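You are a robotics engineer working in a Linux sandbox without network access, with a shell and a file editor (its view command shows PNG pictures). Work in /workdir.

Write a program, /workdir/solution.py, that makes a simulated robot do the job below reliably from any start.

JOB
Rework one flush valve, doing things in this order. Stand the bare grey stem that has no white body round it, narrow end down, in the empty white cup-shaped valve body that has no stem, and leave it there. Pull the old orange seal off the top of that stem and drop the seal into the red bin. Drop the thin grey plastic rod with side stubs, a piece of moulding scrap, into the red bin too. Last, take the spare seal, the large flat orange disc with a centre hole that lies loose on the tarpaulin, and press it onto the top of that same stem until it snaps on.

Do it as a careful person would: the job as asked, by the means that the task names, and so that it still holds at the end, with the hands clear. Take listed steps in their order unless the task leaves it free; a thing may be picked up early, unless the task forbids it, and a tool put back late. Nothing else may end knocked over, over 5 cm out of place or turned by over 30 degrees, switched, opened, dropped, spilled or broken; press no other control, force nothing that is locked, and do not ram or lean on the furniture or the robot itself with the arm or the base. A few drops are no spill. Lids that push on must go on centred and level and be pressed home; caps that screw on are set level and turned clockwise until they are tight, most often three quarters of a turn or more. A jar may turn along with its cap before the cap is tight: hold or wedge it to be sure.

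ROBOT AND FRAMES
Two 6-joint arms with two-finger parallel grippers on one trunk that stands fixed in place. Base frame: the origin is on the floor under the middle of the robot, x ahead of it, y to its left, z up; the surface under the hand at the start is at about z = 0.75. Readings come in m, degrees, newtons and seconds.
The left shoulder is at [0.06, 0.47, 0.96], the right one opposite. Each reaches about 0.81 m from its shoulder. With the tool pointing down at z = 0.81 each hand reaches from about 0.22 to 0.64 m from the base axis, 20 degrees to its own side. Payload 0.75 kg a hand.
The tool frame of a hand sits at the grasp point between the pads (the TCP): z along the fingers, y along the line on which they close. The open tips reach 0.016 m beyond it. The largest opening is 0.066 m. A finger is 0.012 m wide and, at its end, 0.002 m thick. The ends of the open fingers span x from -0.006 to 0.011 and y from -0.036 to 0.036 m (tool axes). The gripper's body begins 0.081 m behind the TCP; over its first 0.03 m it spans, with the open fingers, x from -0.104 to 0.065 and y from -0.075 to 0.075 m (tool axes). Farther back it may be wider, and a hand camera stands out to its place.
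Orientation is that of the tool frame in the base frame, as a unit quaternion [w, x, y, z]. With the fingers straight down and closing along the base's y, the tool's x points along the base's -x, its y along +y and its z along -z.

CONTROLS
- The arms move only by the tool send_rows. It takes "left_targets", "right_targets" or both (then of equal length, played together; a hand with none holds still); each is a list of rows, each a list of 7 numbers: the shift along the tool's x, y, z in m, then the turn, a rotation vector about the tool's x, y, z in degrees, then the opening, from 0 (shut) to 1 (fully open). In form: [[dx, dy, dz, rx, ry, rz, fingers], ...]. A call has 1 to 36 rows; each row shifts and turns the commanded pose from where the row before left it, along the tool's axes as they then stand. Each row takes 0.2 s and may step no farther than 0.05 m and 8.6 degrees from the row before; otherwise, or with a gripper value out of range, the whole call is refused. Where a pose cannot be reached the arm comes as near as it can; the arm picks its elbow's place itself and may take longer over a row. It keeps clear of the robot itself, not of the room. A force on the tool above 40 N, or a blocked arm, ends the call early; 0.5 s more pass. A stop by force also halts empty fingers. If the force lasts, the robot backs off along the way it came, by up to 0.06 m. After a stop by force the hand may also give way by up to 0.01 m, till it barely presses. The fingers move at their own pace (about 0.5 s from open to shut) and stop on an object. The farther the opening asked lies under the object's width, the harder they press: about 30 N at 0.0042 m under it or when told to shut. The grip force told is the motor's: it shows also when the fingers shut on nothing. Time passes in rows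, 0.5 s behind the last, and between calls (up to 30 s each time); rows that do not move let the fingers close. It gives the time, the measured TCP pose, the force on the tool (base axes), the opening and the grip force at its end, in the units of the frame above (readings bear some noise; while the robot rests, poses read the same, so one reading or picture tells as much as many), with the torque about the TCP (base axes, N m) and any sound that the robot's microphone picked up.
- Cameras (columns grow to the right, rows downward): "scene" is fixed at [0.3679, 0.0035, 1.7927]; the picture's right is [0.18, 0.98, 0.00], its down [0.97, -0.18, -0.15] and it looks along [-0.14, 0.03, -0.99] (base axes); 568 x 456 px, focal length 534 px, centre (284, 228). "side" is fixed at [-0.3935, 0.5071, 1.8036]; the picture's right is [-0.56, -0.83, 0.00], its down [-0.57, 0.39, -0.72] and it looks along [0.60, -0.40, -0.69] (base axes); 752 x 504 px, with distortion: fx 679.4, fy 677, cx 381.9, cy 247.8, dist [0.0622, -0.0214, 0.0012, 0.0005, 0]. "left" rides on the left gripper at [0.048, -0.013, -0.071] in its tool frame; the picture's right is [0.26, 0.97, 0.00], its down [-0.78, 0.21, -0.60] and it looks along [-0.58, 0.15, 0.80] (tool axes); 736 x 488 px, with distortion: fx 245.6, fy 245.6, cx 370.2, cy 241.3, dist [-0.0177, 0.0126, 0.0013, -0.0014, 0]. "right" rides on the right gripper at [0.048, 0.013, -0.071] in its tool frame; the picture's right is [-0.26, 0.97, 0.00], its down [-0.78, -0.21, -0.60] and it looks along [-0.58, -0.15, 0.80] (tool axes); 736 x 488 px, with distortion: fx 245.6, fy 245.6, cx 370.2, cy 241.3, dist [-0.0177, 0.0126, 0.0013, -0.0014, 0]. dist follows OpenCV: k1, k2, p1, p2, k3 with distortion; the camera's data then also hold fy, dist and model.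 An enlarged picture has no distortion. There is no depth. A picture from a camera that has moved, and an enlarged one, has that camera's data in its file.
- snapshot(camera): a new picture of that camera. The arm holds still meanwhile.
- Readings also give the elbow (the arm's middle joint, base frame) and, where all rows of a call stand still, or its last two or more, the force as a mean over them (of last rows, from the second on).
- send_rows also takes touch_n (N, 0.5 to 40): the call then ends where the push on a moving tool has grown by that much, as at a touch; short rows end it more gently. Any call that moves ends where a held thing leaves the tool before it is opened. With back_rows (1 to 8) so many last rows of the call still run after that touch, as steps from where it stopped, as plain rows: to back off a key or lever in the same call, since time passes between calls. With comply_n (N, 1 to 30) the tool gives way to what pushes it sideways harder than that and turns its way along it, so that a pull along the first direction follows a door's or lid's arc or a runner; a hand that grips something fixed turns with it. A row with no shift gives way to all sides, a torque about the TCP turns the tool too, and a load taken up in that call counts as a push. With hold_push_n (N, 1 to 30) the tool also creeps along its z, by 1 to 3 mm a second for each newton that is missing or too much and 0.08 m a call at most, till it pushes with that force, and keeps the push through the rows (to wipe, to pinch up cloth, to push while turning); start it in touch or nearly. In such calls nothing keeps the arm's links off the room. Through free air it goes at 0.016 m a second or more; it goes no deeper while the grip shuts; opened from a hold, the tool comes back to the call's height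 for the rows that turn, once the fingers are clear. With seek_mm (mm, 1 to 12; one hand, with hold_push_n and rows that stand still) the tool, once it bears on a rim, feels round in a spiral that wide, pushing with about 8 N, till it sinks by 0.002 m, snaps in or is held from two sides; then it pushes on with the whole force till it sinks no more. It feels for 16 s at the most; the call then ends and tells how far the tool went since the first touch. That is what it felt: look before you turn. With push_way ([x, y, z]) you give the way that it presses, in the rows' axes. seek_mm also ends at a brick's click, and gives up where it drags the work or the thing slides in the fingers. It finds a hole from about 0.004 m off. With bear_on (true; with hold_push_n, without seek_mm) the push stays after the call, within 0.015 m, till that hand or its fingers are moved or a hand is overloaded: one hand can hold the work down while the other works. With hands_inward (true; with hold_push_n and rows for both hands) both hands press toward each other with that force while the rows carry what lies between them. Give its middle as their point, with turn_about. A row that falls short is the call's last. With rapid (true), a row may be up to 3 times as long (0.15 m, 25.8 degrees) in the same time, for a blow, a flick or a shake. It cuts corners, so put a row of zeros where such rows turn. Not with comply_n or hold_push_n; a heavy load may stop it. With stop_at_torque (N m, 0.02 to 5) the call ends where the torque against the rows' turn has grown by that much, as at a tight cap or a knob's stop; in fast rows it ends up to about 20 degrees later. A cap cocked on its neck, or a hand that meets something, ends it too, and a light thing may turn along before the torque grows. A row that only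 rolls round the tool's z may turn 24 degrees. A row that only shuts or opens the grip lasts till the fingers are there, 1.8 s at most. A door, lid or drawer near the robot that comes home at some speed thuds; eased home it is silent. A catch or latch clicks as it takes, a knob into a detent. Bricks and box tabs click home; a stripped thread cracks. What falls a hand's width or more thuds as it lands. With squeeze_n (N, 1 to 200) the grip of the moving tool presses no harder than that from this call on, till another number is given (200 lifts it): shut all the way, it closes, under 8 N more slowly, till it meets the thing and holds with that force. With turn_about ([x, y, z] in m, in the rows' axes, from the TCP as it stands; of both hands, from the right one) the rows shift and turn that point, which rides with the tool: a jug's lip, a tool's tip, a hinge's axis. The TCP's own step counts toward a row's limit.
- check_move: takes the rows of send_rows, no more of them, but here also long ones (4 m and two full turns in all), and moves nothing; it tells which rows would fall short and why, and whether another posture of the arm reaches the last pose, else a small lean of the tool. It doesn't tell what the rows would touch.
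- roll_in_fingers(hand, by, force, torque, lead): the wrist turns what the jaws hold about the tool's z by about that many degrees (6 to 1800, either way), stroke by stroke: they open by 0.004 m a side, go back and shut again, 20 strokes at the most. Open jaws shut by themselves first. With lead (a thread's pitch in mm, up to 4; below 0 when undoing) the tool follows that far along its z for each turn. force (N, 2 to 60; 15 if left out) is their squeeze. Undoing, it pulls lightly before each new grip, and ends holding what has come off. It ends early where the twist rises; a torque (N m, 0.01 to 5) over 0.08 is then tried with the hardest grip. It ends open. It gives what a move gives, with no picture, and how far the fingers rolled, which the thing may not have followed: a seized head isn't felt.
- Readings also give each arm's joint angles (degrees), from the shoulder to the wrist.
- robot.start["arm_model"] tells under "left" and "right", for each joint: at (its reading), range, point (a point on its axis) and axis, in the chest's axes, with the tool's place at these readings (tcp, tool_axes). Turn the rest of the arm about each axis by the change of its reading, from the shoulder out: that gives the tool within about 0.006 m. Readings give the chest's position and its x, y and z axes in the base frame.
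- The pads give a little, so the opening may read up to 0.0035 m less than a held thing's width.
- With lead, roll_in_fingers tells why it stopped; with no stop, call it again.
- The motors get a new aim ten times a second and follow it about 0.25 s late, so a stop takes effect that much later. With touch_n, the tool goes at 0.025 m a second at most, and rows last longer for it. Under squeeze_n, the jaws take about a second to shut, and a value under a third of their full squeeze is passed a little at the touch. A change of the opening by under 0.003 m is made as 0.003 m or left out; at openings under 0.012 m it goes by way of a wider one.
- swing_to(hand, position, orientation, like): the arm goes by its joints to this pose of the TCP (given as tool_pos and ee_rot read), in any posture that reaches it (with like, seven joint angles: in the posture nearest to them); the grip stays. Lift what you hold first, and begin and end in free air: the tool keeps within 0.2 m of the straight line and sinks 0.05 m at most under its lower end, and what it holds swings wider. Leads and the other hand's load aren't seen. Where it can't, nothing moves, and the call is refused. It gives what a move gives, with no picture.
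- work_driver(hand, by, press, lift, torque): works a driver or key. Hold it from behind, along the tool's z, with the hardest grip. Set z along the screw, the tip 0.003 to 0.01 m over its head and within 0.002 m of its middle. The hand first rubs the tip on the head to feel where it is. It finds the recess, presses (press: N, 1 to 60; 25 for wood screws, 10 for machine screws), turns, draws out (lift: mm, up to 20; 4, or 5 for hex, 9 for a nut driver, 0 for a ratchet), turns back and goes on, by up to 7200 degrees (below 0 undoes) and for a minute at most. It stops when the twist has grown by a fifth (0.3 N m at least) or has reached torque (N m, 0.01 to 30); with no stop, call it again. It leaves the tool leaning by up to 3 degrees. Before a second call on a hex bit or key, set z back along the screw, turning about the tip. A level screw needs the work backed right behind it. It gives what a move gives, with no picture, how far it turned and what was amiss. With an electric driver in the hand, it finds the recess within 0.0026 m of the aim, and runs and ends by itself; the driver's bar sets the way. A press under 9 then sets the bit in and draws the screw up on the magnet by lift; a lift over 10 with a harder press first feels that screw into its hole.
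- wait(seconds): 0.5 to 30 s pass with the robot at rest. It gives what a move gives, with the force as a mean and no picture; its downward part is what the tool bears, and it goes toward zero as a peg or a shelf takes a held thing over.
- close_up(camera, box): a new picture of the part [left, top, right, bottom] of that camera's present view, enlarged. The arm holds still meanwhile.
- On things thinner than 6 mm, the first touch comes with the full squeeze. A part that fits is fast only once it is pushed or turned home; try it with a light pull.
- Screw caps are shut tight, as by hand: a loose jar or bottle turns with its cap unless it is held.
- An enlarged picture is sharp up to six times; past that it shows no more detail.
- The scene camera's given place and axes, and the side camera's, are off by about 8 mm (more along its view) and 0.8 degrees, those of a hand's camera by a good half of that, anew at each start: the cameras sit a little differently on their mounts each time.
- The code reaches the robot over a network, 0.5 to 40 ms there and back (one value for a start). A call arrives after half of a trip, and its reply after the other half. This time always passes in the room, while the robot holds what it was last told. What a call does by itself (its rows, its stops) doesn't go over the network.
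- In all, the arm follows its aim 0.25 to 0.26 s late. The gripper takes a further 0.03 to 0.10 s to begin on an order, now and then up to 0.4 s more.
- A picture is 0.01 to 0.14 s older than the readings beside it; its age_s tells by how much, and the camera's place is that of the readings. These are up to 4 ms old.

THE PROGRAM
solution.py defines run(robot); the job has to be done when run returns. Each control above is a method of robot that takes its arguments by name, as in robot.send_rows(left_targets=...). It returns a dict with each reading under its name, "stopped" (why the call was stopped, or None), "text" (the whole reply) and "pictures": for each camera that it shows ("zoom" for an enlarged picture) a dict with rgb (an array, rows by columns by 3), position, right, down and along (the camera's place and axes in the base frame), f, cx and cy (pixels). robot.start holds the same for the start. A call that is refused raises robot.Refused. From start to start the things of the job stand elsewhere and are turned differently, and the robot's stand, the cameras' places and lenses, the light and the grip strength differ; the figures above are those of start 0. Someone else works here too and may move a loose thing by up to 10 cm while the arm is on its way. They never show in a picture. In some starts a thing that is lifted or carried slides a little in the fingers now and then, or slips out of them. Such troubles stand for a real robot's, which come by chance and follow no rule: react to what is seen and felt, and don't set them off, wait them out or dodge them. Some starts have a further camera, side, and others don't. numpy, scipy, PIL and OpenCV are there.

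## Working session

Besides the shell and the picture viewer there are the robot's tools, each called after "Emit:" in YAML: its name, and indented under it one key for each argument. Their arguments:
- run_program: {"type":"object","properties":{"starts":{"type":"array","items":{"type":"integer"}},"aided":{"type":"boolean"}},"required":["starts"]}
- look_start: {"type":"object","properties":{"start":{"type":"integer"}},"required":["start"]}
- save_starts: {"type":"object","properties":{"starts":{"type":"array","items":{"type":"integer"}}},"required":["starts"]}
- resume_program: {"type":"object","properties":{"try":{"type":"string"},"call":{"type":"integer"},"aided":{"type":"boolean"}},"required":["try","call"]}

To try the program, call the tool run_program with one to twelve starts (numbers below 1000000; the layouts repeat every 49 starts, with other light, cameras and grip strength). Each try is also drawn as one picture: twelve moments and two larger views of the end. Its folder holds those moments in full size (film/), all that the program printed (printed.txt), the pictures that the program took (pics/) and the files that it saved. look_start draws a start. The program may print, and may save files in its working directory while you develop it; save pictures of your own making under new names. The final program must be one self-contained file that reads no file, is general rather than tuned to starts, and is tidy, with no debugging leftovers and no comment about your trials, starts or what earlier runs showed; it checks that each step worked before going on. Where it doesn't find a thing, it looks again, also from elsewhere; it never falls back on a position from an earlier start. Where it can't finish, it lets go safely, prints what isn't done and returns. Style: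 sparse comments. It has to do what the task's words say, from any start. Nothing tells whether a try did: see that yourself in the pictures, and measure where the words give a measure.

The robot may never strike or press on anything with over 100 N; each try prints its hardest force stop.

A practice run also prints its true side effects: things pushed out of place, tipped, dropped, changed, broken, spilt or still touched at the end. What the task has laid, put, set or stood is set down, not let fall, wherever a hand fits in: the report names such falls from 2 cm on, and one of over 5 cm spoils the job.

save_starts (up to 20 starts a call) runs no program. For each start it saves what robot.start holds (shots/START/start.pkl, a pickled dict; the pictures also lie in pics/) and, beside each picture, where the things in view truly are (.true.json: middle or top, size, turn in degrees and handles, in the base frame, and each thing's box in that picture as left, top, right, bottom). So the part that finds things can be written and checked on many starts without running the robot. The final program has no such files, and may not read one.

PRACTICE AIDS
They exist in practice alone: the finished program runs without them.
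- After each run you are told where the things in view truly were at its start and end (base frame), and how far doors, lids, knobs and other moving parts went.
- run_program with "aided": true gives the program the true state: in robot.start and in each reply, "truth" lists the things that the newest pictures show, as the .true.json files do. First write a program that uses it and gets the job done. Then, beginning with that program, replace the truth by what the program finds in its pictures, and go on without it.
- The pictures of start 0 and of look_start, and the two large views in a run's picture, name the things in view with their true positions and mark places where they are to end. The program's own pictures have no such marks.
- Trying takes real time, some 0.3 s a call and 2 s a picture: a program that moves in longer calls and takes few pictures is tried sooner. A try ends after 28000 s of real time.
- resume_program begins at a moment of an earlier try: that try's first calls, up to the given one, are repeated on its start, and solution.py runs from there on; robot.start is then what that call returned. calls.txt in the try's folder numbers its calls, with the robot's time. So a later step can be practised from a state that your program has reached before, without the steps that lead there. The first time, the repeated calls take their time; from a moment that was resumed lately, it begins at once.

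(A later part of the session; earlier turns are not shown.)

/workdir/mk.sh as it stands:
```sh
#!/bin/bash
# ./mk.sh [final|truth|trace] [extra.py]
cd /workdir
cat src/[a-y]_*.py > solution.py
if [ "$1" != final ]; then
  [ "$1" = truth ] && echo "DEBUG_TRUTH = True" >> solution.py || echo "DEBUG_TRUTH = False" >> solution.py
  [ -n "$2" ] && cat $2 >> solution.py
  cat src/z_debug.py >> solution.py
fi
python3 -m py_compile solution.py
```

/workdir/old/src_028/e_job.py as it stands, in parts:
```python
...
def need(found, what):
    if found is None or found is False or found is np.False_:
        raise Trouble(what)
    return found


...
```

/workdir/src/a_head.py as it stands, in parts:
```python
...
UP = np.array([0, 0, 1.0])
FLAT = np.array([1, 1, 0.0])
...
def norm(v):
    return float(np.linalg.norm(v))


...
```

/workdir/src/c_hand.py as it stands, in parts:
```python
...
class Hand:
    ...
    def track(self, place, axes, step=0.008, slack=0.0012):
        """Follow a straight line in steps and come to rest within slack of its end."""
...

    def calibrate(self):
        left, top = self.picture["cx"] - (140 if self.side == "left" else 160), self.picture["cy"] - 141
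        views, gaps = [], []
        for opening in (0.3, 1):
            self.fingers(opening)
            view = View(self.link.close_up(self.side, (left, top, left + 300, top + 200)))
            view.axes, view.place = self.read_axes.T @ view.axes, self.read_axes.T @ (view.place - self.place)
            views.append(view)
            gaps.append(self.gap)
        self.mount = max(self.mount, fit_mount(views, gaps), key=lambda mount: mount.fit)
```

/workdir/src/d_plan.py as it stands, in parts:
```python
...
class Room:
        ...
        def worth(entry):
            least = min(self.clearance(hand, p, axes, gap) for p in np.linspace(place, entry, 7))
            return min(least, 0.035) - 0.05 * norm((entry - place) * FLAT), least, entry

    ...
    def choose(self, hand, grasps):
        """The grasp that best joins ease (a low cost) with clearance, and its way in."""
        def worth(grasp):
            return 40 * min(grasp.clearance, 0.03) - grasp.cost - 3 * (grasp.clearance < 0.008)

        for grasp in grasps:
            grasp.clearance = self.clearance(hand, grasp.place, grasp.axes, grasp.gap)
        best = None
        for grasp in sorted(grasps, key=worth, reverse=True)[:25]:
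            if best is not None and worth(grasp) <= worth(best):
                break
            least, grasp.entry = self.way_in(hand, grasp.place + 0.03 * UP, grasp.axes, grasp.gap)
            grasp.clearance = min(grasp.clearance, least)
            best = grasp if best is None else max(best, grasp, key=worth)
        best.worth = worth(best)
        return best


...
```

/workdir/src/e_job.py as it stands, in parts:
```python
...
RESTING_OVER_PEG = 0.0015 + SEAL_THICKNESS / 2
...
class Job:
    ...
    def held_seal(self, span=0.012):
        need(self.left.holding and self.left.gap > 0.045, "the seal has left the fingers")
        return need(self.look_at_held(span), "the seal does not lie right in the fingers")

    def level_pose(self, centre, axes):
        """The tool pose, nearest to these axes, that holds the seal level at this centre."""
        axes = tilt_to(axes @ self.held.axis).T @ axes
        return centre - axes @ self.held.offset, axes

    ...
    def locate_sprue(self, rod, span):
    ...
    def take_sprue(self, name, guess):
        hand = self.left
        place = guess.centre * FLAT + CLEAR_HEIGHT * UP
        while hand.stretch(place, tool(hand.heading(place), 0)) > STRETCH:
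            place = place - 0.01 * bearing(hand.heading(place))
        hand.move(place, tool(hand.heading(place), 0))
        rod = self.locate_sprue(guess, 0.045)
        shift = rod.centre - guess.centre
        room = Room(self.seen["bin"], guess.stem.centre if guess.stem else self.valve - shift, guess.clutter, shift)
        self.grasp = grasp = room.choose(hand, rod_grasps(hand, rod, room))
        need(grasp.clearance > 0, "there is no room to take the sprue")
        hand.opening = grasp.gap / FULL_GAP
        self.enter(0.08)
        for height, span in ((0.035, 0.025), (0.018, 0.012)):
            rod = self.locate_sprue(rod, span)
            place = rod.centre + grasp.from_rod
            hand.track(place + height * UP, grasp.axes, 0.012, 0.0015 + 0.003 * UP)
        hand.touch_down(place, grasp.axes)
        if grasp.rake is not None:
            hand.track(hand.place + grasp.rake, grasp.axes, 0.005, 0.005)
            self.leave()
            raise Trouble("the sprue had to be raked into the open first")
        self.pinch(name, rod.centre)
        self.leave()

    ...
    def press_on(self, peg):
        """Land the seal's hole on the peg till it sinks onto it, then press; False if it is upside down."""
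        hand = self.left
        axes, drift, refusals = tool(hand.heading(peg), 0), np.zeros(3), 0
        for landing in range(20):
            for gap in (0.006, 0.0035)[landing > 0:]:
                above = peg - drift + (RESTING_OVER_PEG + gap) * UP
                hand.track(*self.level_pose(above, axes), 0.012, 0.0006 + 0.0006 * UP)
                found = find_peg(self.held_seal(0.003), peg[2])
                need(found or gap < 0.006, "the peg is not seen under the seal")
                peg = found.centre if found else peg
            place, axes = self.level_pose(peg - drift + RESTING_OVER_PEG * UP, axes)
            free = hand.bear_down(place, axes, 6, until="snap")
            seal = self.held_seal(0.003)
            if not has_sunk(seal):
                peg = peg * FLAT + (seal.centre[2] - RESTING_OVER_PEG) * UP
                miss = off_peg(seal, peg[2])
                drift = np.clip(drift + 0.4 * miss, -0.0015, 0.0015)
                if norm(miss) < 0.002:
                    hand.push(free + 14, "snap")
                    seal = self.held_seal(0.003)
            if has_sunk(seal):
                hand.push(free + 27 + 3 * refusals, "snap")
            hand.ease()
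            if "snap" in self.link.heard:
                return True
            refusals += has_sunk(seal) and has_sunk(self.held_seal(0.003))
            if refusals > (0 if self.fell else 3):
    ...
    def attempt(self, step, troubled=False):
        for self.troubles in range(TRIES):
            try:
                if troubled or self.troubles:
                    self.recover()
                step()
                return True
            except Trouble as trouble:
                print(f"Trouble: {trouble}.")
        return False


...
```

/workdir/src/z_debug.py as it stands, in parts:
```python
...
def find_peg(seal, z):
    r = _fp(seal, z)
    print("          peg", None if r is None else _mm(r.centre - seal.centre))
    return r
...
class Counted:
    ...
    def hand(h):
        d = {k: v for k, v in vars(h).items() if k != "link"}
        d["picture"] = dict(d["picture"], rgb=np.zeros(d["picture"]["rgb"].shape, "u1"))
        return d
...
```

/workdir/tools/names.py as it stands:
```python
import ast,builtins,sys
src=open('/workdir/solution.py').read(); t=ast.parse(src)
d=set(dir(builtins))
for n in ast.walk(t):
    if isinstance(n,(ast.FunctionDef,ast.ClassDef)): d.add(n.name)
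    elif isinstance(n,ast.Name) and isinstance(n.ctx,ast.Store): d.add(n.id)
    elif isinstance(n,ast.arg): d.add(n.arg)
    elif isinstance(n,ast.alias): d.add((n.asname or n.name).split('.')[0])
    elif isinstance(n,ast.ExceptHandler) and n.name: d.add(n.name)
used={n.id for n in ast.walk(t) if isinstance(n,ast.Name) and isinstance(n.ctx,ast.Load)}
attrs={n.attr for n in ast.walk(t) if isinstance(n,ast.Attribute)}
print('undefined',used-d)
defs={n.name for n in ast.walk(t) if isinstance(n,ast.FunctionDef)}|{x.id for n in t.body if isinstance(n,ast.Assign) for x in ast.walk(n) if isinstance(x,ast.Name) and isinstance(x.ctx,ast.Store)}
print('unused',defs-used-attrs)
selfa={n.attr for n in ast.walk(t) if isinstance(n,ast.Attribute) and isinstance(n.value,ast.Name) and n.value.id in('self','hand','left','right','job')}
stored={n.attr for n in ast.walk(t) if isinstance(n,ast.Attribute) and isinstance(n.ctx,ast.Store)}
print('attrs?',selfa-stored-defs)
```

View /workdir/v/g.png

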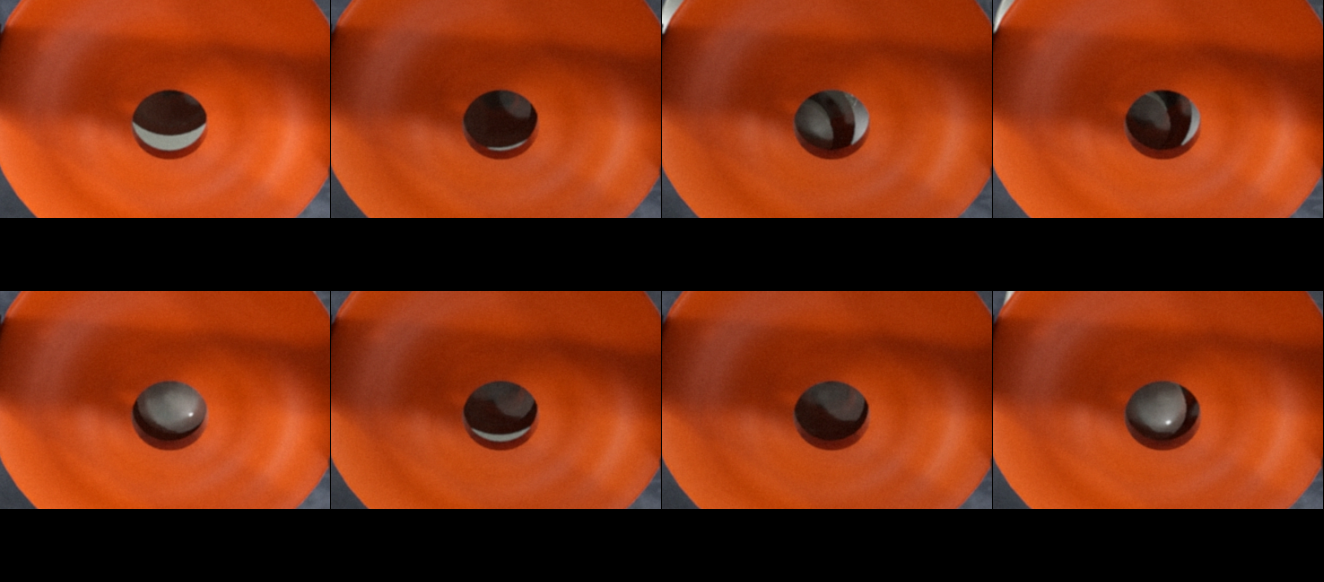

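```bash
cd /workdir && mkdir -p old/src_072 && cp src/*.py old/src_072/ && python3 - <<'E'
from tools.ed import *
sub(J,'''            for gap in (0.006, 0.0035)[landing > 0:]:
                above = peg - drift + (RESTING_OVER_PEG + gap) * UP
                hand.track(*self.level_pose(above, axes), 0.012, 0.0006 + 0.0006 * UP)
                found = find_peg(self.held_seal(0.003), peg[2])
                need(found or gap < 0.006, "the peg is not seen under the seal")
                peg = found.centre if found else peg
''','''            for gap, slack, span in ((0.0065, 0.001, 0.01), (0.0035, 0.0006, 0.002)):
                above = peg - drift + (RESTING_OVER_PEG + gap) * UP
                hand.track(*self.level_pose(above, axes), 0.012, slack + 0.0006 * UP)
                found = find_peg(self.held_seal(0.003), peg[2])
                need(found or landing or span < 0.01, "the peg is not seen under the seal")
                if found and norm(found.centre - peg) < span:
                    peg = found.centre
''')
sub(J,'''                drift = np.clip(drift + 0.4 * miss, -0.0015, 0.0015)
                if norm(miss) < 0.002:
''','''                if norm(miss) > 0.003:
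                    peg = peg * UP + (seal.centre - miss) * FLAT
                else:
                    drift = np.clip(drift + 0.4 * miss, -0.0015, 0.0015)
                if norm(miss) < 0.002:
''')
sub(J,"self.locate_sprue(guess, 0.045)","self.locate_sprue(guess, 0.06)")
sub(J,"            except Trouble as trouble:","            except (Trouble, ValueError, cv2.error) as trouble:")
sub(P,"        best.worth = worth(best)\n        return best",'        return need(best, "there is no way to take hold")')
sub(H,"    def calibrate(self):\n",'    def calibrate(self):\n        """Find how the hand\'s camera truly sits, from two looks at the fingertips."""\n')
E
grep -n "\.worth" src/*.py tests/*.py; sed -n '/def press_on/,/does not snap on/p' src/e_job.py
```

```text
    def press_on(self, peg):
        """Land the seal's hole on the peg till it sinks onto it, then press; False if it is upside down."""
        hand = self.left
        axes, drift, refusals = tool(hand.heading(peg), 0), np.zeros(3), 0
        for landing in range(20):
            for gap, slack, span in ((0.0065, 0.001, 0.01), (0.0035, 0.0006, 0.002)):
                above = peg - drift + (RESTING_OVER_PEG + gap) * UP
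                hand.track(*self.level_pose(above, axes), 0.012, slack + 0.0006 * UP)
                found = find_peg(self.held_seal(0.003), peg[2])
                need(found or landing or span < 0.01, "the peg is not seen under the seal")
                if found and norm(found.centre - peg) < span:
                    peg = found.centre
            place, axes = self.level_pose(peg - drift + RESTING_OVER_PEG * UP, axes)
            free = hand.bear_down(place, axes, 6, until="snap")
            seal = self.held_seal(0.003)
            if not has_sunk(seal):
                peg = peg * FLAT + (seal.centre[2] - RESTING_OVER_PEG) * UP
                miss = off_peg(seal, peg[2])
                if norm(miss) > 0.003:
                    peg = peg * UP + (seal.centre - miss) * FLAT
                else:
                    drift = np.clip(drift + 0.4 * miss, -0.0015, 0.0015)
                if norm(miss) < 0.002:
                    hand.push(free + 14, "snap")
                    seal = self.held_seal(0.003)
            if has_sunk(seal):
                hand.push(free + 27 + 3 * refusals, "snap")
            hand.ease()
            if "snap" in self.link.heard:
                return True
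            refusals += has_sunk(seal) and has_sunk(self.held_seal(0.003))
            if refusals > (0 if self.fell else 3):
                return False
        raise Trouble("the spare seal does not snap on")
```

```bash
cd /workdir && ./mk.sh trace && python3 tools/names.py; cat > tools/tally.sh <<'E'
#!/bin/bash
# tools/tally.sh NNN : troubles and landings for each start of a batch
cd /workdir
for d in runs/$1_start*; do echo "${d#runs/} landings $(awk '/== bin_sprue/{f=1} f&&/ bear /{n++} END{print n-1}' $d/trace.txt) $(grep -h Trouble $d/trace.txt | cut -c1-90 | tr '\n' ' ')"; done
E
chmod +x tools/tally.sh
```

```text
undefined {'RESUME'}
unused {'__getattr__'}
attrs? set()
```

Emit:
run_program:
  starts: [1200,1197,1218,1215,1225,1226,1227,1228,1229,1230,1231,1232]

```text
start 1200: the program ran to its end; ended at 802 s after 1056 calls; force stops 0; side effects: none; picture: runs/073_start1200/film.png
truly, at the start (base frame, m): pull-out valve stem middle [0.48, 0.13, 0.869], turned -90.0 degrees; take-apart flush valve middle [0.4, 0.27, 0.809], turned -90.0 degrees; orange seal middle [0.48, 0.13, 0.985], turned -90.0 degrees; reject bin middle [0.37, -0.12, 0.812], turned 0.0 degrees; plastic sprue middle [0.407, 0.114, 0.753], turned 97.0 degrees; spare seal middle [0.55, 0.25, 0.752], turned -90.0 degrees; rubber washer middle [0.557, -0.086, 0.778], turned 122.0 degrees; rubber washer middle [0.577, -0.063, 0.79], turned 25.0 degrees; rubber washer middle [0.564, -0.092, 0.778], turned 87.0 degrees; rubber washer middle [0.571, -0.102, 0.779], turned 82.0 degrees; rubber washer middle [0.588, -0.054, 0.789], turned 144.0 degrees; rubber washer middle [0.577, -0.11, 0.779], turned -179.0 degrees; rubber washer middle [0.586, -0.123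, 0.778], turned -121.0 degrees
truly, at the end (base frame, m): pull-out valve stem middle [0.404, 0.27, 0.869], turned -80.0 degrees; take-apart flush valve middle [0.404, 0.271, 0.809], turned -92.0 degrees; orange seal middle [0.353, -0.093, 0.756], turned -97.0 degrees; reject bin middle [0.37, -0.12, 0.812], turned 0.0 degrees; plastic sprue middle [0.322, -0.126, 0.757], turned -35.0 degrees; spare seal middle [0.404, 0.27, 0.985], turned -20.0 degrees; finished flush valve middle [0.478, 0.677, 0.809], turned -170.0 degrees; valve stem middle [0.473, 0.671, 0.807], slid to 0.0015 (shut 0.0, open -0.032)
truly, parts that move: valve stem slides from 0 (shut) to -32 (open) mm: 1.5 at the start, 0.4 to 1.5 on the way, 1.5 at the end
Done.
Done.

start 1197: the program ran to its end; ended at 393 s after 470 calls; force stops 0; side effects: none; picture: runs/073_start1197/film.png
truly, at the start (base frame, m): pull-out valve stem middle [0.43, 0.13, 0.869], turned -90.0 degrees; take-apart flush valve middle [0.35, 0.27, 0.809], turned -90.0 degrees; orange seal middle [0.43, 0.13, 0.985], turned -90.0 degrees; reject bin middle [0.32, -0.12, 0.812], turned 0.0 degrees; plastic sprue middle [0.33, 0.124, 0.753], turned 58.0 degrees; spare seal middle [0.5, 0.25, 0.752], turned -90.0 degrees
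truly, at the end (base frame, m): pull-out valve stem middle [0.342, 0.272, 0.869], turned -83.0 degrees; take-apart flush valve middle [0.342, 0.271, 0.809], turned -94.0 degrees; orange seal middle [0.295, -0.088, 0.756], turned -100.0 degrees; reject bin middle [0.32, -0.12, 0.812], turned 0.0 degrees; plastic sprue middle [0.296, -0.094, 0.761], turned -68.0 degrees; spare seal middle [0.342, 0.272, 0.985], turned -96.0 degrees; finished flush valve middle [0.428, 0.677, 0.809], turned -170.0 degrees; valve stem middle [0.423, 0.671, 0.807], slid to 0.0015 (shut 0.0, open -0.032)
truly, parts that move: valve stem slides from 0 (shut) to -32 (open) mm: 1.5 at the start, 1.5 to 1.5 on the way, 1.5 at the end
Done.
Done.

start 1218: the program ran to its end; ended at 495 s after 612 calls; force stops 0; side effects: none; picture: runs/073_start1218/film.png
truly, at the start (base frame, m): pull-out valve stem middle [0.43, 0.08, 0.869], turned -90.0 degrees; take-apart flush valve middle [0.35, 0.22, 0.809], turned -90.0 degrees; orange seal middle [0.43, 0.08, 0.985], turned -90.0 degrees; reject bin middle [0.32, -0.17, 0.812], turned 0.0 degrees; plastic sprue middle [0.339, 0.13, 0.753], turned -143.0 degrees; spare seal middle [0.5, 0.2, 0.752], turned -90.0 degrees; rubber washer middle [0.527, -0.113, 0.79], turned 25.0 degrees; rubber washer middle [0.507, -0.136, 0.778], turned 122.0 degrees; rubber washer middle [0.514, -0.142, 0.778], turned 87.0 degrees; rubber washer middle [0.538, -0.104, 0.789], turned 144.0 degrees; rubber washer middle [0.521, -0.152, 0.779], turned 82.0 degrees; rubber washer middle [0.527, -0.16, 0.779], turned -179.0 degrees; rubber washer middle [0.536, -0.173, 0.778], turned -121.0 degrees; rubber washer middle [0.589,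 -0.134, 0.806], turned -51.0 degrees; rubber washer middle [0.548, -0.183, 0.776], turned -64.0 degrees; rubber washer middle [0.562, -0.139, 0.774], turned -118.0 degrees
truly, at the end (base frame, m): pull-out valve stem middle [0.35, 0.223, 0.869], turned -85.0 degrees; take-apart flush valve middle [0.35, 0.223, 0.809], turned -96.0 degrees; orange seal middle [0.31, -0.121, 0.756], turned -107.0 degrees; reject bin middle [0.32, -0.17, 0.813], turned 0.0 degrees; plastic sprue middle [0.309, -0.111, 0.761], turned 116.0 degrees; spare seal middle [0.35, 0.223, 0.985], turned -160.0 degrees; finished flush valve middle [0.428, 0.627, 0.809], turned -170.0 degrees; valve stem middle [0.423, 0.621, 0.807], slid to 0.0015 (shut 0.0, open -0.032); rubber washer middle [0.43, 0.744, 0.87], turned -111.0 degrees; valve base middle [0.433, 0.743, 0.872], turned -111.0 degrees; valve base middle [0.482, 0.698, 0.837], turned -170.0 degrees; rubber washer middle [0.48, 0.695, 0.836], turned -170.0 degrees; valve base middle [0.547, -0.347, 0.784], turned 131.0 degrees
truly, parts that move: valve stem slides from 0 (shut) to -32 (open) mm: 1.5 at the start, 0.4 to 1.5 on the way, 1.5 at the end
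Done.
Done.

start 1215: the program ran to its end; ended at 382 s after 443 calls; force stops 0; side effects: none; picture: runs/073_start1215/film.png
truly, at the start (base frame, m): pull-out valve stem middle [0.43, 0.13, 0.869], turned -90.0 degrees; take-apart flush valve middle [0.35, 0.27, 0.809], turned -90.0 degrees; orange seal middle [0.43, 0.13, 0.985], turned -90.0 degrees; reject bin middle [0.32, -0.12, 0.812], turned 0.0 degrees; plastic sprue middle [0.323, 0.103, 0.753], turned 142.0 degrees; spare seal middle [0.5, 0.25, 0.752], turned -90.0 degrees; rubber washer middle [0.507, -0.086, 0.778], turned 122.0 degrees; rubber washer middle [0.527, -0.063, 0.79], turned 25.0 degrees; rubber washer middle [0.514, -0.092, 0.778], turned 87.0 degrees; rubber washer middle [0.538, -0.054, 0.789], turned 144.0 degrees; rubber washer middle [0.521, -0.102, 0.779], turned 82.0 degrees; rubber washer middle [0.527, -0.11, 0.779], turned -179.0 degrees; rubber washer middle [0.536, -0.123, 0.778], turned -121.0 degrees; rubber washer middle [0.589, -0.084, 0.806], turned -51.0 degrees; rubber washer middle [0.548, -0.133, 0.776], turned -64.0 degrees; rubber washer middle [0.562, -0.089, 0.774], turned -118.0 degrees
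truly, at the end (base frame, m): pull-out valve stem middle [0.35, 0.274, 0.869], turned -83.0 degrees; take-apart flush valve middle [0.35, 0.273, 0.809], turned -95.0 degrees; orange seal middle [0.321, -0.09, 0.756], turned -100.0 degrees; reject bin middle [0.32, -0.12, 0.812], turned 0.0 degrees; plastic sprue middle [0.322, -0.087, 0.761], turned 116.0 degrees; spare seal middle [0.35, 0.274, 0.985], turned -135.0 degrees; finished flush valve middle [0.428, 0.677, 0.809], turned -170.0 degrees; valve stem middle [0.423, 0.671, 0.807], slid to 0.0015 (shut 0.0, open -0.032); valve base middle [0.547, -0.297, 0.784], turned 131.0 degrees
truly, parts that move: valve stem slides from 0 (shut) to -32 (open) mm: 1.5 at the start, 0.4 to 1.5 on the way, 1.5 at the end
Done.
Done.

start 1225: the program ran to its end; ended at 443 s after 532 calls; force stops 0; side effects: none; picture: runs/073_start1225/film.png
truly, at the start (base frame, m): pull-out valve stem middle [0.43, 0.13, 0.869], turned -90.0 degrees; take-apart flush valve middle [0.35, 0.27, 0.809], turned -90.0 degrees; orange seal middle [0.43, 0.13, 0.985], turned -90.0 degrees; reject bin middle [0.32, -0.12, 0.812], turned 0.0 degrees; plastic sprue middle [0.235, 0.135, 0.753], turned 142.0 degrees; spare seal middle [0.5, 0.25, 0.752], turned -90.0 degrees; finished flush valve middle [0.428, 0.677, 0.809], turned -170.0 degrees; valve stem middle [0.423, 0.671, 0.807], slid to 0.0015 (shut 0.0, open -0.032); torn rubber washer middle [0.622, 0.538, 0.786], turned 17.0 degrees; valve base middle [0.622, 0.534, 0.785], turned 17.0 degrees; valve stem middle [0.617, 0.631, 0.816], slid to 0.0004 (shut 0.0, open -0.032); rubber washer middle [0.541, 0.657, 0.789], turned 146.0 degrees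; valve base middle [0.539, 0.654, 0.789], turned 146.0 degrees; finished flush valve middle [0.617, 0.623, 0.813], turned 17.0 degrees
truly, at the end (base frame, m): pull-out valve stem middle [0.35, 0.273, 0.869], turned -81.0 degrees; take-apart flush valve middle [0.35, 0.273, 0.809], turned -92.0 degrees; orange seal middle [0.31, -0.092, 0.756], turned -103.0 degrees; reject bin middle [0.32, -0.12, 0.812], turned 0.0 degrees; plastic sprue middle [0.318, -0.095, 0.761], turned 102.0 degrees; spare seal middle [0.35, 0.273, 0.985], turned -141.0 degrees; finished flush valve middle [0.428, 0.677, 0.809], turned -170.0 degrees; valve stem middle [0.423, 0.671, 0.807], slid to 0.0015 (shut 0.0, open -0.032)
truly, parts that move: valve stem slides from 0 (shut) to -32 (open) mm: 1.5 at the start, 0.4 to 1.5 on the way, 1.5 at the end
Done.
Done.

start 1226: the program ran to its end; ended at 399 s after 444 calls; force stops 0; side effects: none; picture: runs/073_start1226/film.png
truly, at the start (base frame, m): pull-out valve stem middle [0.43, 0.13, 0.869], turned -90.0 degrees; take-apart flush valve middle [0.35, 0.27, 0.809], turned -90.0 degrees; orange seal middle [0.43, 0.13, 0.985], turned -90.0 degrees; reject bin middle [0.32, -0.12, 0.812], turned 0.0 degrees; plastic sprue middle [0.249, 0.179, 0.753], turned 6.0 degrees; rubber washer middle [0.507, -0.086, 0.778], turned 122.0 degrees; rubber washer middle [0.527, -0.063, 0.79], turned 25.0 degrees; rubber washer middle [0.514, -0.092, 0.778], turned 87.0 degrees; rubber washer middle [0.538, -0.054, 0.789], turned 144.0 degrees; rubber washer middle [0.521, -0.102, 0.779], turned 82.0 degrees; rubber washer middle [0.527, -0.11, 0.779], turned -179.0 degrees; rubber washer middle [0.536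, -0.123, 0.778], turned -121.0 degrees; rubber washer middle [0.589, -0.084, 0.806], turned -51.0 degrees; rubber washer middle [0.548, -0.133, 0.776], turned -64.0 degrees; rubber washer middle [0.562, -0.089, 0.774], turned -118.0 degrees; spare seal middle [0.5, 0.25, 0.752], turned -90.0 degrees
truly, at the end (base frame, m): pull-out valve stem middle [0.347, 0.273, 0.869], turned -82.0 degrees; take-apart flush valve middle [0.347, 0.273, 0.809], turned -93.0 degrees; orange seal middle [0.308, -0.092, 0.756], turned -106.0 degrees; reject bin middle [0.32, -0.12, 0.812], turned 0.0 degrees; plastic sprue middle [0.346, -0.018, 0.757], turned 178.0 degrees; spare seal middle [0.347, 0.273, 0.985], turned -132.0 degrees; finished flush valve middle [0.428, 0.677, 0.809], turned -170.0 degrees; valve stem middle [0.423, 0.671, 0.807], slid to 0.0015 (shut 0.0, open -0.032)
truly, parts that move: valve stem slides from 0 (shut) to -32 (open) mm: 1.5 at the start, 0.4 to 1.5 on the way, 1.5 at the end
Done.
Done.

start 1227: the program ran to its end; ended at 406 s after 480 calls; force stops 0; side effects: none; picture: runs/073_start1227/film.png
truly, at the start (base frame, m): pull-out valve stem middle [0.43, 0.13, 0.869], turned -90.0 degrees; take-apart flush valve middle [0.35, 0.27, 0.809], turned -90.0 degrees; orange seal middle [0.43, 0.13, 0.985], turned -90.0 degrees; reject bin middle [0.32, -0.12, 0.812], turned 0.0 degrees; plastic sprue middle [0.288, 0.199, 0.753], turned 179.0 degrees; spare seal middle [0.5, 0.25, 0.752], turned -90.0 degrees; finished flush valve middle [0.428, 0.677, 0.809], turned -170.0 degrees; valve stem middle [0.423, 0.671, 0.807], slid to 0.0015 (shut 0.0, open -0.032); torn rubber washer middle [0.622, 0.538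, 0.786], turned 17.0 degrees; valve base middle [0.622, 0.534, 0.785], turned 17.0 degrees
truly, at the end (base frame, m): pull-out valve stem middle [0.348, 0.271, 0.869], turned -82.0 degrees; take-apart flush valve middle [0.349, 0.272, 0.809], turned -93.0 degrees; orange seal middle [0.312, -0.081, 0.756], turned -108.0 degrees; reject bin middle [0.32, -0.12, 0.813], turned 0.0 degrees; plastic sprue middle [0.306, -0.072, 0.761], turned 116.0 degrees; spare seal middle [0.348, 0.271, 0.985], turned -129.0 degrees; finished flush valve middle [0.428, 0.677, 0.809], turned -170.0 degrees; valve stem middle [0.423, 0.671, 0.807], slid to 0.0015 (shut 0.0, open -0.032)
truly, parts that move: valve stem slides from 0 (shut) to -32 (open) mm: 1.5 at the start, 0.4 to 1.5 on the way, 1.5 at the end
Done.
Done.

start 1228: the program ran to its end; ended at 372 s after 431 calls; force stops 0; side effects: none; picture: runs/073_start1228/film.png
truly, at the start (base frame, m): pull-out valve stem middle [0.43, 0.08, 0.869], turned -90.0 degrees; take-apart flush valve middle [0.35, 0.22, 0.809], turned -90.0 degrees; orange seal middle [0.43, 0.08, 0.985], turned -90.0 degrees; reject bin middle [0.32, -0.17, 0.812], turned 0.0 degrees; plastic sprue middle [0.252, 0.022, 0.753], turned -112.0 degrees; spare seal middle [0.5, 0.2, 0.752], turned -90.0 degrees; rubber washer middle [0.507, -0.136, 0.778], turned 122.0 degrees; rubber washer middle [0.527, -0.113, 0.79], turned 25.0 degrees; rubber washer middle [0.514, -0.142, 0.778], turned 87.0 degrees; rubber washer middle [0.538, -0.104, 0.789], turned 144.0 degrees; rubber washer middle [0.521, -0.152, 0.779], turned 82.0 degrees; rubber washer middle [0.527, -0.16, 0.779], turned -179.0 degrees; rubber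 washer middle [0.536, -0.173, 0.778], turned -121.0 degrees; rubber washer middle [0.589, -0.134, 0.806], turned -51.0 degrees; rubber washer middle [0.548, -0.183, 0.776], turned -64.0 degrees; rubber washer middle [0.562, -0.139, 0.774], turned -118.0 degrees
truly, at the end (base frame, m): pull-out valve stem middle [0.344, 0.217, 0.869], turned -83.0 degrees; take-apart flush valve middle [0.343, 0.217, 0.809], turned -94.0 degrees; orange seal middle [0.299, -0.164, 0.756], turned -108.0 degrees; reject bin middle [0.32, -0.17, 0.812], turned 0.0 degrees; plastic sprue middle [0.292, -0.162, 0.761], turned -66.0 degrees; spare seal middle [0.344, 0.217, 0.985], turned -99.0 degrees; finished flush valve middle [0.428, 0.627, 0.809], turned -170.0 degrees; valve stem middle [0.423, 0.621, 0.807], slid to 0.0015 (shut 0.0, open -0.032); rubber washer middle [0.43, 0.744, 0.87], turned -111.0 degrees; valve base middle [0.433, 0.743, 0.872], turned -111.0 degrees; valve base middle [0.482, 0.698, 0.837], turned -170.0 degrees; rubber washer middle [0.48, 0.695, 0.836], turned -170.0 degrees; valve base middle [0.547, -0.347, 0.784], turned 131.0 degrees
truly, parts that move: valve stem slides from 0 (shut) to -32 (open) mm: 1.5 at the start, 0.4 to 1.5 on the way, 1.5 at the end
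Done.
Done.

start 1229: the program ran to its end; ended at 433 s after 504 calls; force stops 0; side effects: none; picture: runs/073_start1229/film.png
truly, at the start (base frame, m): pull-out valve stem middle [0.43, 0.13, 0.869], turned -90.0 degrees; take-apart flush valve middle [0.35, 0.27, 0.809], turned -90.0 degrees; orange seal middle [0.43, 0.13, 0.985], turned -90.0 degrees; reject bin middle [0.32, -0.12, 0.812], turned 0.0 degrees; plastic sprue middle [0.327, 0.143, 0.753], turned -32.0 degrees; rubber washer middle [0.507, -0.086, 0.778], turned 122.0 degrees; rubber washer middle [0.527, -0.063, 0.79], turned 25.0 degrees; rubber washer middle [0.514, -0.092, 0.778], turned 87.0 degrees; spare seal middle [0.5, 0.25, 0.752], turned -90.0 degrees; rubber washer middle [0.538, -0.055, 0.789], turned 144.0 degrees; rubber washer middle [0.521, -0.102, 0.779], turned 82.0 degrees; rubber washer middle [0.527, -0.111, 0.779], turned -179.0 degrees; rubber washer middle [0.536, -0.123, 0.778], turned -121.0 degrees; rubber washer middle [0.589, -0.084, 0.806], turned -51.0 degrees; rubber washer middle [0.548, -0.133, 0.776], turned -64.0 degrees; rubber washer middle [0.562, -0.089, 0.774], turned -118.0 degrees
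truly, at the end (base frame, m): pull-out valve stem middle [0.354, 0.278, 0.869], turned -80.0 degrees; take-apart flush valve middle [0.354, 0.278, 0.809], turned -91.0 degrees; orange seal middle [0.305, -0.093, 0.756], turned -103.0 degrees; reject bin middle [0.32, -0.12, 0.812], turned 0.0 degrees; plastic sprue middle [0.268, -0.144, 0.757], turned -52.0 degrees; spare seal middle [0.354, 0.278, 0.985], turned -98.0 degrees; finished flush valve middle [0.428, 0.677, 0.809], turned -170.0 degrees; valve stem middle [0.423, 0.671, 0.807], slid to 0.0015 (shut 0.0, open -0.032)
truly, parts that move: valve stem slides from 0 (shut) to -32 (open) mm: 1.5 at the start, 0.4 to 1.5 on the way, 1.5 at the end
Done.
Done.

start 1230: the program ran to its end; ended at 439 s after 513 calls; force stops 0; side effects: none; picture: runs/073_start1230/film.png
truly, at the start (base frame, m): pull-out valve stem middle [0.43, 0.13, 0.869], turned -90.0 degrees; take-apart flush valve middle [0.35, 0.27, 0.809], turned -90.0 degrees; orange seal middle [0.43, 0.13, 0.985], turned -90.0 degrees; reject bin middle [0.32, -0.12, 0.812], turned 0.0 degrees; plastic sprue middle [0.311, 0.034, 0.753], turned 177.0 degrees; spare seal middle [0.5, 0.25, 0.752], turned -90.0 degrees; torn rubber washer middle [0.622, 0.538, 0.786], turned 17.0 degrees; valve base middle [0.622, 0.534, 0.785], turned 17.0 degrees; finished flush valve middle [0.428, 0.677, 0.809], turned -170.0 degrees; valve stem middle [0.423, 0.671, 0.807], slid to 0.0015 (shut 0.0, open -0.032); valve stem middle [0.617, 0.631, 0.816], slid to 0.0004 (shut 0.0, open -0.032); finished flush valve middle [0.617, 0.623, 0.813], turned 17.0 degrees
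truly, at the end (base frame, m): pull-out valve stem middle [0.347, 0.274, 0.869], turned -82.0 degrees; take-apart flush valve middle [0.347, 0.274, 0.809], turned -93.0 degrees; orange seal middle [0.309, -0.091, 0.756], turned -104.0 degrees; reject bin middle [0.32, -0.12, 0.813], turned 0.0 degrees; plastic sprue middle [0.309, -0.1, 0.761], turned -62.0 degrees; spare seal middle [0.347, 0.274, 0.985], turned -112.0 degrees; finished flush valve middle [0.428, 0.677, 0.809], turned -170.0 degrees; valve stem middle [0.423, 0.671, 0.807], slid to 0.0015 (shut 0.0, open -0.032)
truly, parts that move: valve stem slides from 0 (shut) to -32 (open) mm: 1.5 at the start, 0.4 to 1.5 on the way, 1.5 at the end
Trouble: the sprue had to be raked into the open first.
Done.
Done.

start 1231: the program ran to its end; ended at 381 s after 433 calls; force stops 0; side effects: none; picture: runs/073_start1231/film.png
truly, at the start (base frame, m): pull-out valve stem middle [0.43, 0.08, 0.869], turned -90.0 degrees; take-apart flush valve middle [0.35, 0.22, 0.809], turned -90.0 degrees; orange seal middle [0.43, 0.08, 0.985], turned -90.0 degrees; reject bin middle [0.32, -0.17, 0.812], turned 0.0 degrees; plastic sprue middle [0.343, 0.084, 0.753], turned 146.0 degrees; rubber washer middle [0.527, -0.113, 0.79], turned 25.0 degrees; rubber washer middle [0.507, -0.136, 0.778], turned 122.0 degrees; rubber washer middle [0.538, -0.104, 0.789], turned 144.0 degrees; rubber washer middle [0.514, -0.142, 0.778], turned 87.0 degrees; rubber washer middle [0.521, -0.152, 0.779], turned 82.0 degrees; rubber washer middle [0.527, -0.16, 0.779], turned -179.0 degrees; rubber washer middle [0.536, -0.173, 0.778], turned -121.0 degrees; rubber washer middle [0.589, -0.134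, 0.806], turned -51.0 degrees; rubber washer middle [0.562, -0.139, 0.774], turned -118.0 degrees; spare seal middle [0.5, 0.2, 0.752], turned -90.0 degrees; rubber washer middle [0.548, -0.183, 0.776], turned -64.0 degrees
truly, at the end (base frame, m): pull-out valve stem middle [0.346, 0.219, 0.869], turned -85.0 degrees; take-apart flush valve middle [0.347, 0.22, 0.809], turned -96.0 degrees; orange seal middle [0.303, -0.124, 0.756], turned -109.0 degrees; reject bin middle [0.32, -0.17, 0.812], turned 0.0 degrees; plastic sprue middle [0.337, -0.1, 0.757], turned 126.0 degrees; spare seal middle [0.346, 0.219, 0.985], turned -125.0 degrees; valve base middle [0.547, -0.347, 0.784], turned 131.0 degrees
truly, parts that move: valve stem slides from 0 (shut) to -32 (open) mm: 1.5 at the start, 0.4 to 1.5 on the way, 0.4 at the end
Trouble: the old seal has missed the bin.
Trouble: there is no room to take the old seal.
Done.
Done.

start 1232: the program ran to its end; ended at 455 s after 529 calls; force stops 0; side effects: none; picture: runs/073_start1232/film.png
truly, at the start (base frame, m): pull-out valve stem middle [0.43, 0.08, 0.869], turned -90.0 degrees; take-apart flush valve middle [0.35, 0.22, 0.809], turned -90.0 degrees; orange seal middle [0.43, 0.08, 0.985], turned -90.0 degrees; reject bin middle [0.32, -0.17, 0.812], turned 0.0 degrees; plastic sprue middle [0.24, 0.099, 0.753], turned 4.0 degrees; rubber washer middle [0.527, -0.113, 0.79], turned 25.0 degrees; rubber washer middle [0.507, -0.136, 0.778], turned 122.0 degrees; rubber washer middle [0.538, -0.104, 0.789], turned 144.0 degrees; rubber washer middle [0.514, -0.142, 0.778], turned 87.0 degrees; rubber washer middle [0.521, -0.152, 0.779], turned 82.0 degrees; rubber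 washer middle [0.527, -0.16, 0.779], turned -179.0 degrees; rubber washer middle [0.536, -0.173, 0.778], turned -121.0 degrees; rubber washer middle [0.589, -0.134, 0.806], turned -51.0 degrees; rubber washer middle [0.562, -0.139, 0.774], turned -118.0 degrees; rubber washer middle [0.548, -0.183, 0.776], turned -64.0 degrees; rubber washer middle [0.562, -0.101, 0.753], turned -99.0 degrees
truly, at the end (base frame, m): pull-out valve stem middle [0.34, 0.217, 0.869], turned -85.0 degrees; take-apart flush valve middle [0.34, 0.217, 0.809], turned -96.0 degrees; orange seal middle [0.309, -0.146, 0.756], turned -110.0 degrees; reject bin middle [0.32, -0.17, 0.812], turned 0.0 degrees; plastic sprue middle [0.336, -0.144, 0.761], turned 124.0 degrees; spare seal middle [0.34, 0.217, 0.985], turned -99.0 degrees; finished flush valve middle [0.428, 0.627, 0.809], turned -170.0 degrees; valve stem middle [0.423, 0.621, 0.807], slid to 0.0015 (shut 0.0, open -0.032); rubber washer middle [0.43, 0.744, 0.87], turned -111.0 degrees; valve base middle [0.433, 0.743, 0.872], turned -111.0 degrees; valve base middle [0.482, 0.698, 0.837], turned -170.0 degrees; valve base middle [0.547, -0.347, 0.784], turned 131.0 degrees
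truly, parts that move: valve stem slides from 0 (shut) to -32 (open) mm: 1.5 at the start, 0.4 to 1.5 on the way, 1.5 at the end
Done.
Done.
```

```bash
cd /workdir; tools/tally.sh 073; grep -n "glance\|Trouble\|==\|recovered" runs/073_start1231/trace.txt | sed -n 1,40p | cut -c1-150
```

```text
073_start1197 landings 3 
073_start1200 landings 20 
073_start1215 landings 1 
073_start1218 landings 9 
073_start1225 landings 3 
073_start1226 landings 1 
073_start1227 landings 1 
073_start1228 landings 1 
073_start1229 landings 3 
073_start1230 landings 1 Trouble: the sprue had to be raked into the open first. 
073_start1231 landings 1 Trouble: the old seal has missed the bin. Trouble: there is no room to take the old seal. 
073_start1232 landings 4 
10:== prepare done at call 14, 16 s
11:  16.5 L glance stem[0.4234 0.0907 0.985 ] cup[0.3431 0.2341 0.868 ]
12:  16.5 L glance cup[0.3431 0.2341 0.868 ]
16:  23.7 L glance cup[0.3431 0.2341 0.868 ]
24:  49.7 L glance cup[0.3431 0.2341 0.868 ]
41:== stand_stem done at call 92, 82 s
42:  83.8 L glance bin[ 0.3127 -0.1579  0.75  ]
43:  83.8 L glance spare[0.4945 0.2149 0.752 ] sprue[0.3369 0.0971 0.753 ]
87:== pull_seal done at call 207, 178 s
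89:Trouble: the old seal has missed the bin.
92: 193.7 L recovered at call 215 load None
93: 193.7 L glance bin[ 0.3127 -0.1579  0.75  ]
94: 193.7 L glance old seal[ 0.2967 -0.112   0.752 ]
97:Trouble: there is no room to take the old seal.
100: 195.8 L recovered at call 218 load None
101: 195.8 L glance bin[ 0.3266 -0.181   0.75  ]
102: 200.4 L glance old seal[ 0.2996 -0.1309  0.752 ]
103:== bin_seal done at call 224, 200 s
128:== slide_home done at call 282, 246 s
129: 248.1 L glance bin[ 0.3128 -0.1579  0.75  ]
130: 248.1 L glance sprue[0.337 0.097 0.753]
146:== bin_sprue done at call 335, 302 s
147: 302.3 L glance spare[0.4945 0.2149 0.752 ]
192:== fit_spare done at call 432, 379 s
```

```bash
cd /workdir && awk '/== bin_sprue/{f=1} f' runs/073_start1200/trace.txt | grep "bear\|peg\|sunk\|TEXT" | sed 's/  */ /g; s/ off .*//; s/free [0-9.]* //' | tr '\n' ' ' | sed 's/\([0-9.]* L bear\)/\n\1/g' | cut -c1-170
```

```text
 
357.4 L bear at [ 0.2 -0.1 0.6] F [-4.3 1.5 11.3]  peg [-1.5 -0.9 -9.7]  peg [ 0.5 -0.5 -7.6]  
402.2 L bear at [ 0.3 0.1 -0.7] F [ 5.3 -2.6 10.7]  peg [ 0.6 -0.4 -3.2]  peg [ 0.1 0.3 -9.4]  peg [-0.6 -0.1 -7.2]  
422.7 L bear at [ 1. -1.7 -0.2] F [ 7.7 -3.6 17.1]  peg [ 0.2 -0.4 -3.2]  peg [ -0.2 0.1 -11. ]  peg [-0.5 0.9 -7.5]  
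437.4 L bear at [ 3.5 -0.7 0.6] F [ 5.2 -3.4 13.6]  peg [-0.5 0.9 -3.2]  peg [-0.7 0.6 -8.7]  peg [-0.2 0.1 -6.7]  
458.9 L bear at [ 1.5 0.1 -0.6] F [ 5.9 -4.3 12. ]  peg [-0.2 -0.5 -3.2]  peg None  peg [-0.5 0.7 -7.5]  
481.4 L bear at [ 1.5 -1.4 0.1] F [11.9 -6.4 13.6]  peg [-1.8 1. -3.2]  peg [-0.8 -0.5 -9.4]  peg [ 0.1 0.6 -7.2]  
500.2 L bear at [ 2.6 -0.9 0. ] F [ 5.2 -2.3 10.2]  peg [-1.5 -0.1 -3.2]  peg [-0.3 0.2 -9.6]  peg [ 0.8 -0.1 -7. ]  
522.8 L bear at [ 0.7 -1.3 -0.1] F [ 6.1 -4. 11. ]  peg [ 0.4 0.9 -3.2]  peg [-0. 0.4 -9.1]  peg [ 0. -0.5 -7.1]  
545.6 L bear at [ 1.3 -0.7 0.1] F [ 8.8 -6.5 11.5]  peg [-0.1 -0.1 -3.2]  peg None  peg [-0.2 0.3 -6.3]  
566.7 L bear at [ 1.2 -0.6 -0.1] F [10.5 -5.6 12.4]  peg [-0.6 0. -3.2]  peg [-0.1 0. -8.9]  peg [ 1.6 -1. -6. ]  
591.8 L bear at [ 1.6 -0.1 -0.2] F [ 6.2 -2.9 13.5]  peg [-1.7 -0.4 -3.2]  peg [ 1.1 0.1 -10.1]  peg [ 0.1 0.7 -7.5]  
608.0 L bear at [ 1. -0.2 -0. ] F [11.8 -7. 11.1]  peg [-0.5 0.6 -3.2]  peg [ 0.7 -1.6 -9.8]  peg [-0.2 1.1 -7.3]  
627.7 L bear at [ 0.2 -0.3 0.2] F [10.3 -4.5 14.3]  peg [-0.4 -0.3 -3.2]  peg None  peg None  
649.9 L bear at [1.1 0.1 0. ] F [ 2.9 -0.1 10.7]  peg [-0.9 -0.5 -3.2]  peg [ 3.2 0.4 -9.7]  peg None  
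666.1 L bear at [ 2.1 -1.8 0.2] F [11.7 -6.5 12.9]  peg [-1.1 1.2 -3.2]  peg None  peg None  
684.4 L bear at [ 0.3 -0.9 -0.2] F [11.4 -6.2 10.7]  peg [-0.3 0.6 -3.2]  peg None  peg None  
707.0 L bear at [ 2.1 -1.9 0.1] F [ 4.2 -3. 12.3]  peg [-1.5 0.8 -3.2]  peg None  peg None  
726.7 L bear at [ 0.3 -0.6 0. ] F [ 3.6 -2.7 11. ]  peg [ 1.1 -2. -3.2]  peg None  peg None  
741.3 L bear at [ 1. -0.7 -0.3] F [11.6 -7.4 10.9]  peg [-0.5 0.8 -3.2]  peg None  peg [ 0.1 -0.8 -5.7]  
757.5 L bear at [ 0.5 -1.2 0. ] F [11.6 -7.5 11.3]  peg [ 0.4 -1.6 -3.2]  peg None  peg [ 0.9 0.8 -6. ]  
777.3 L bear at [ 0.6 -0.5 -3. ] F [ 9.3 -3.8 10.5]  sunk  sunk  785.3 TEXT call 1035 heard: snap 
```

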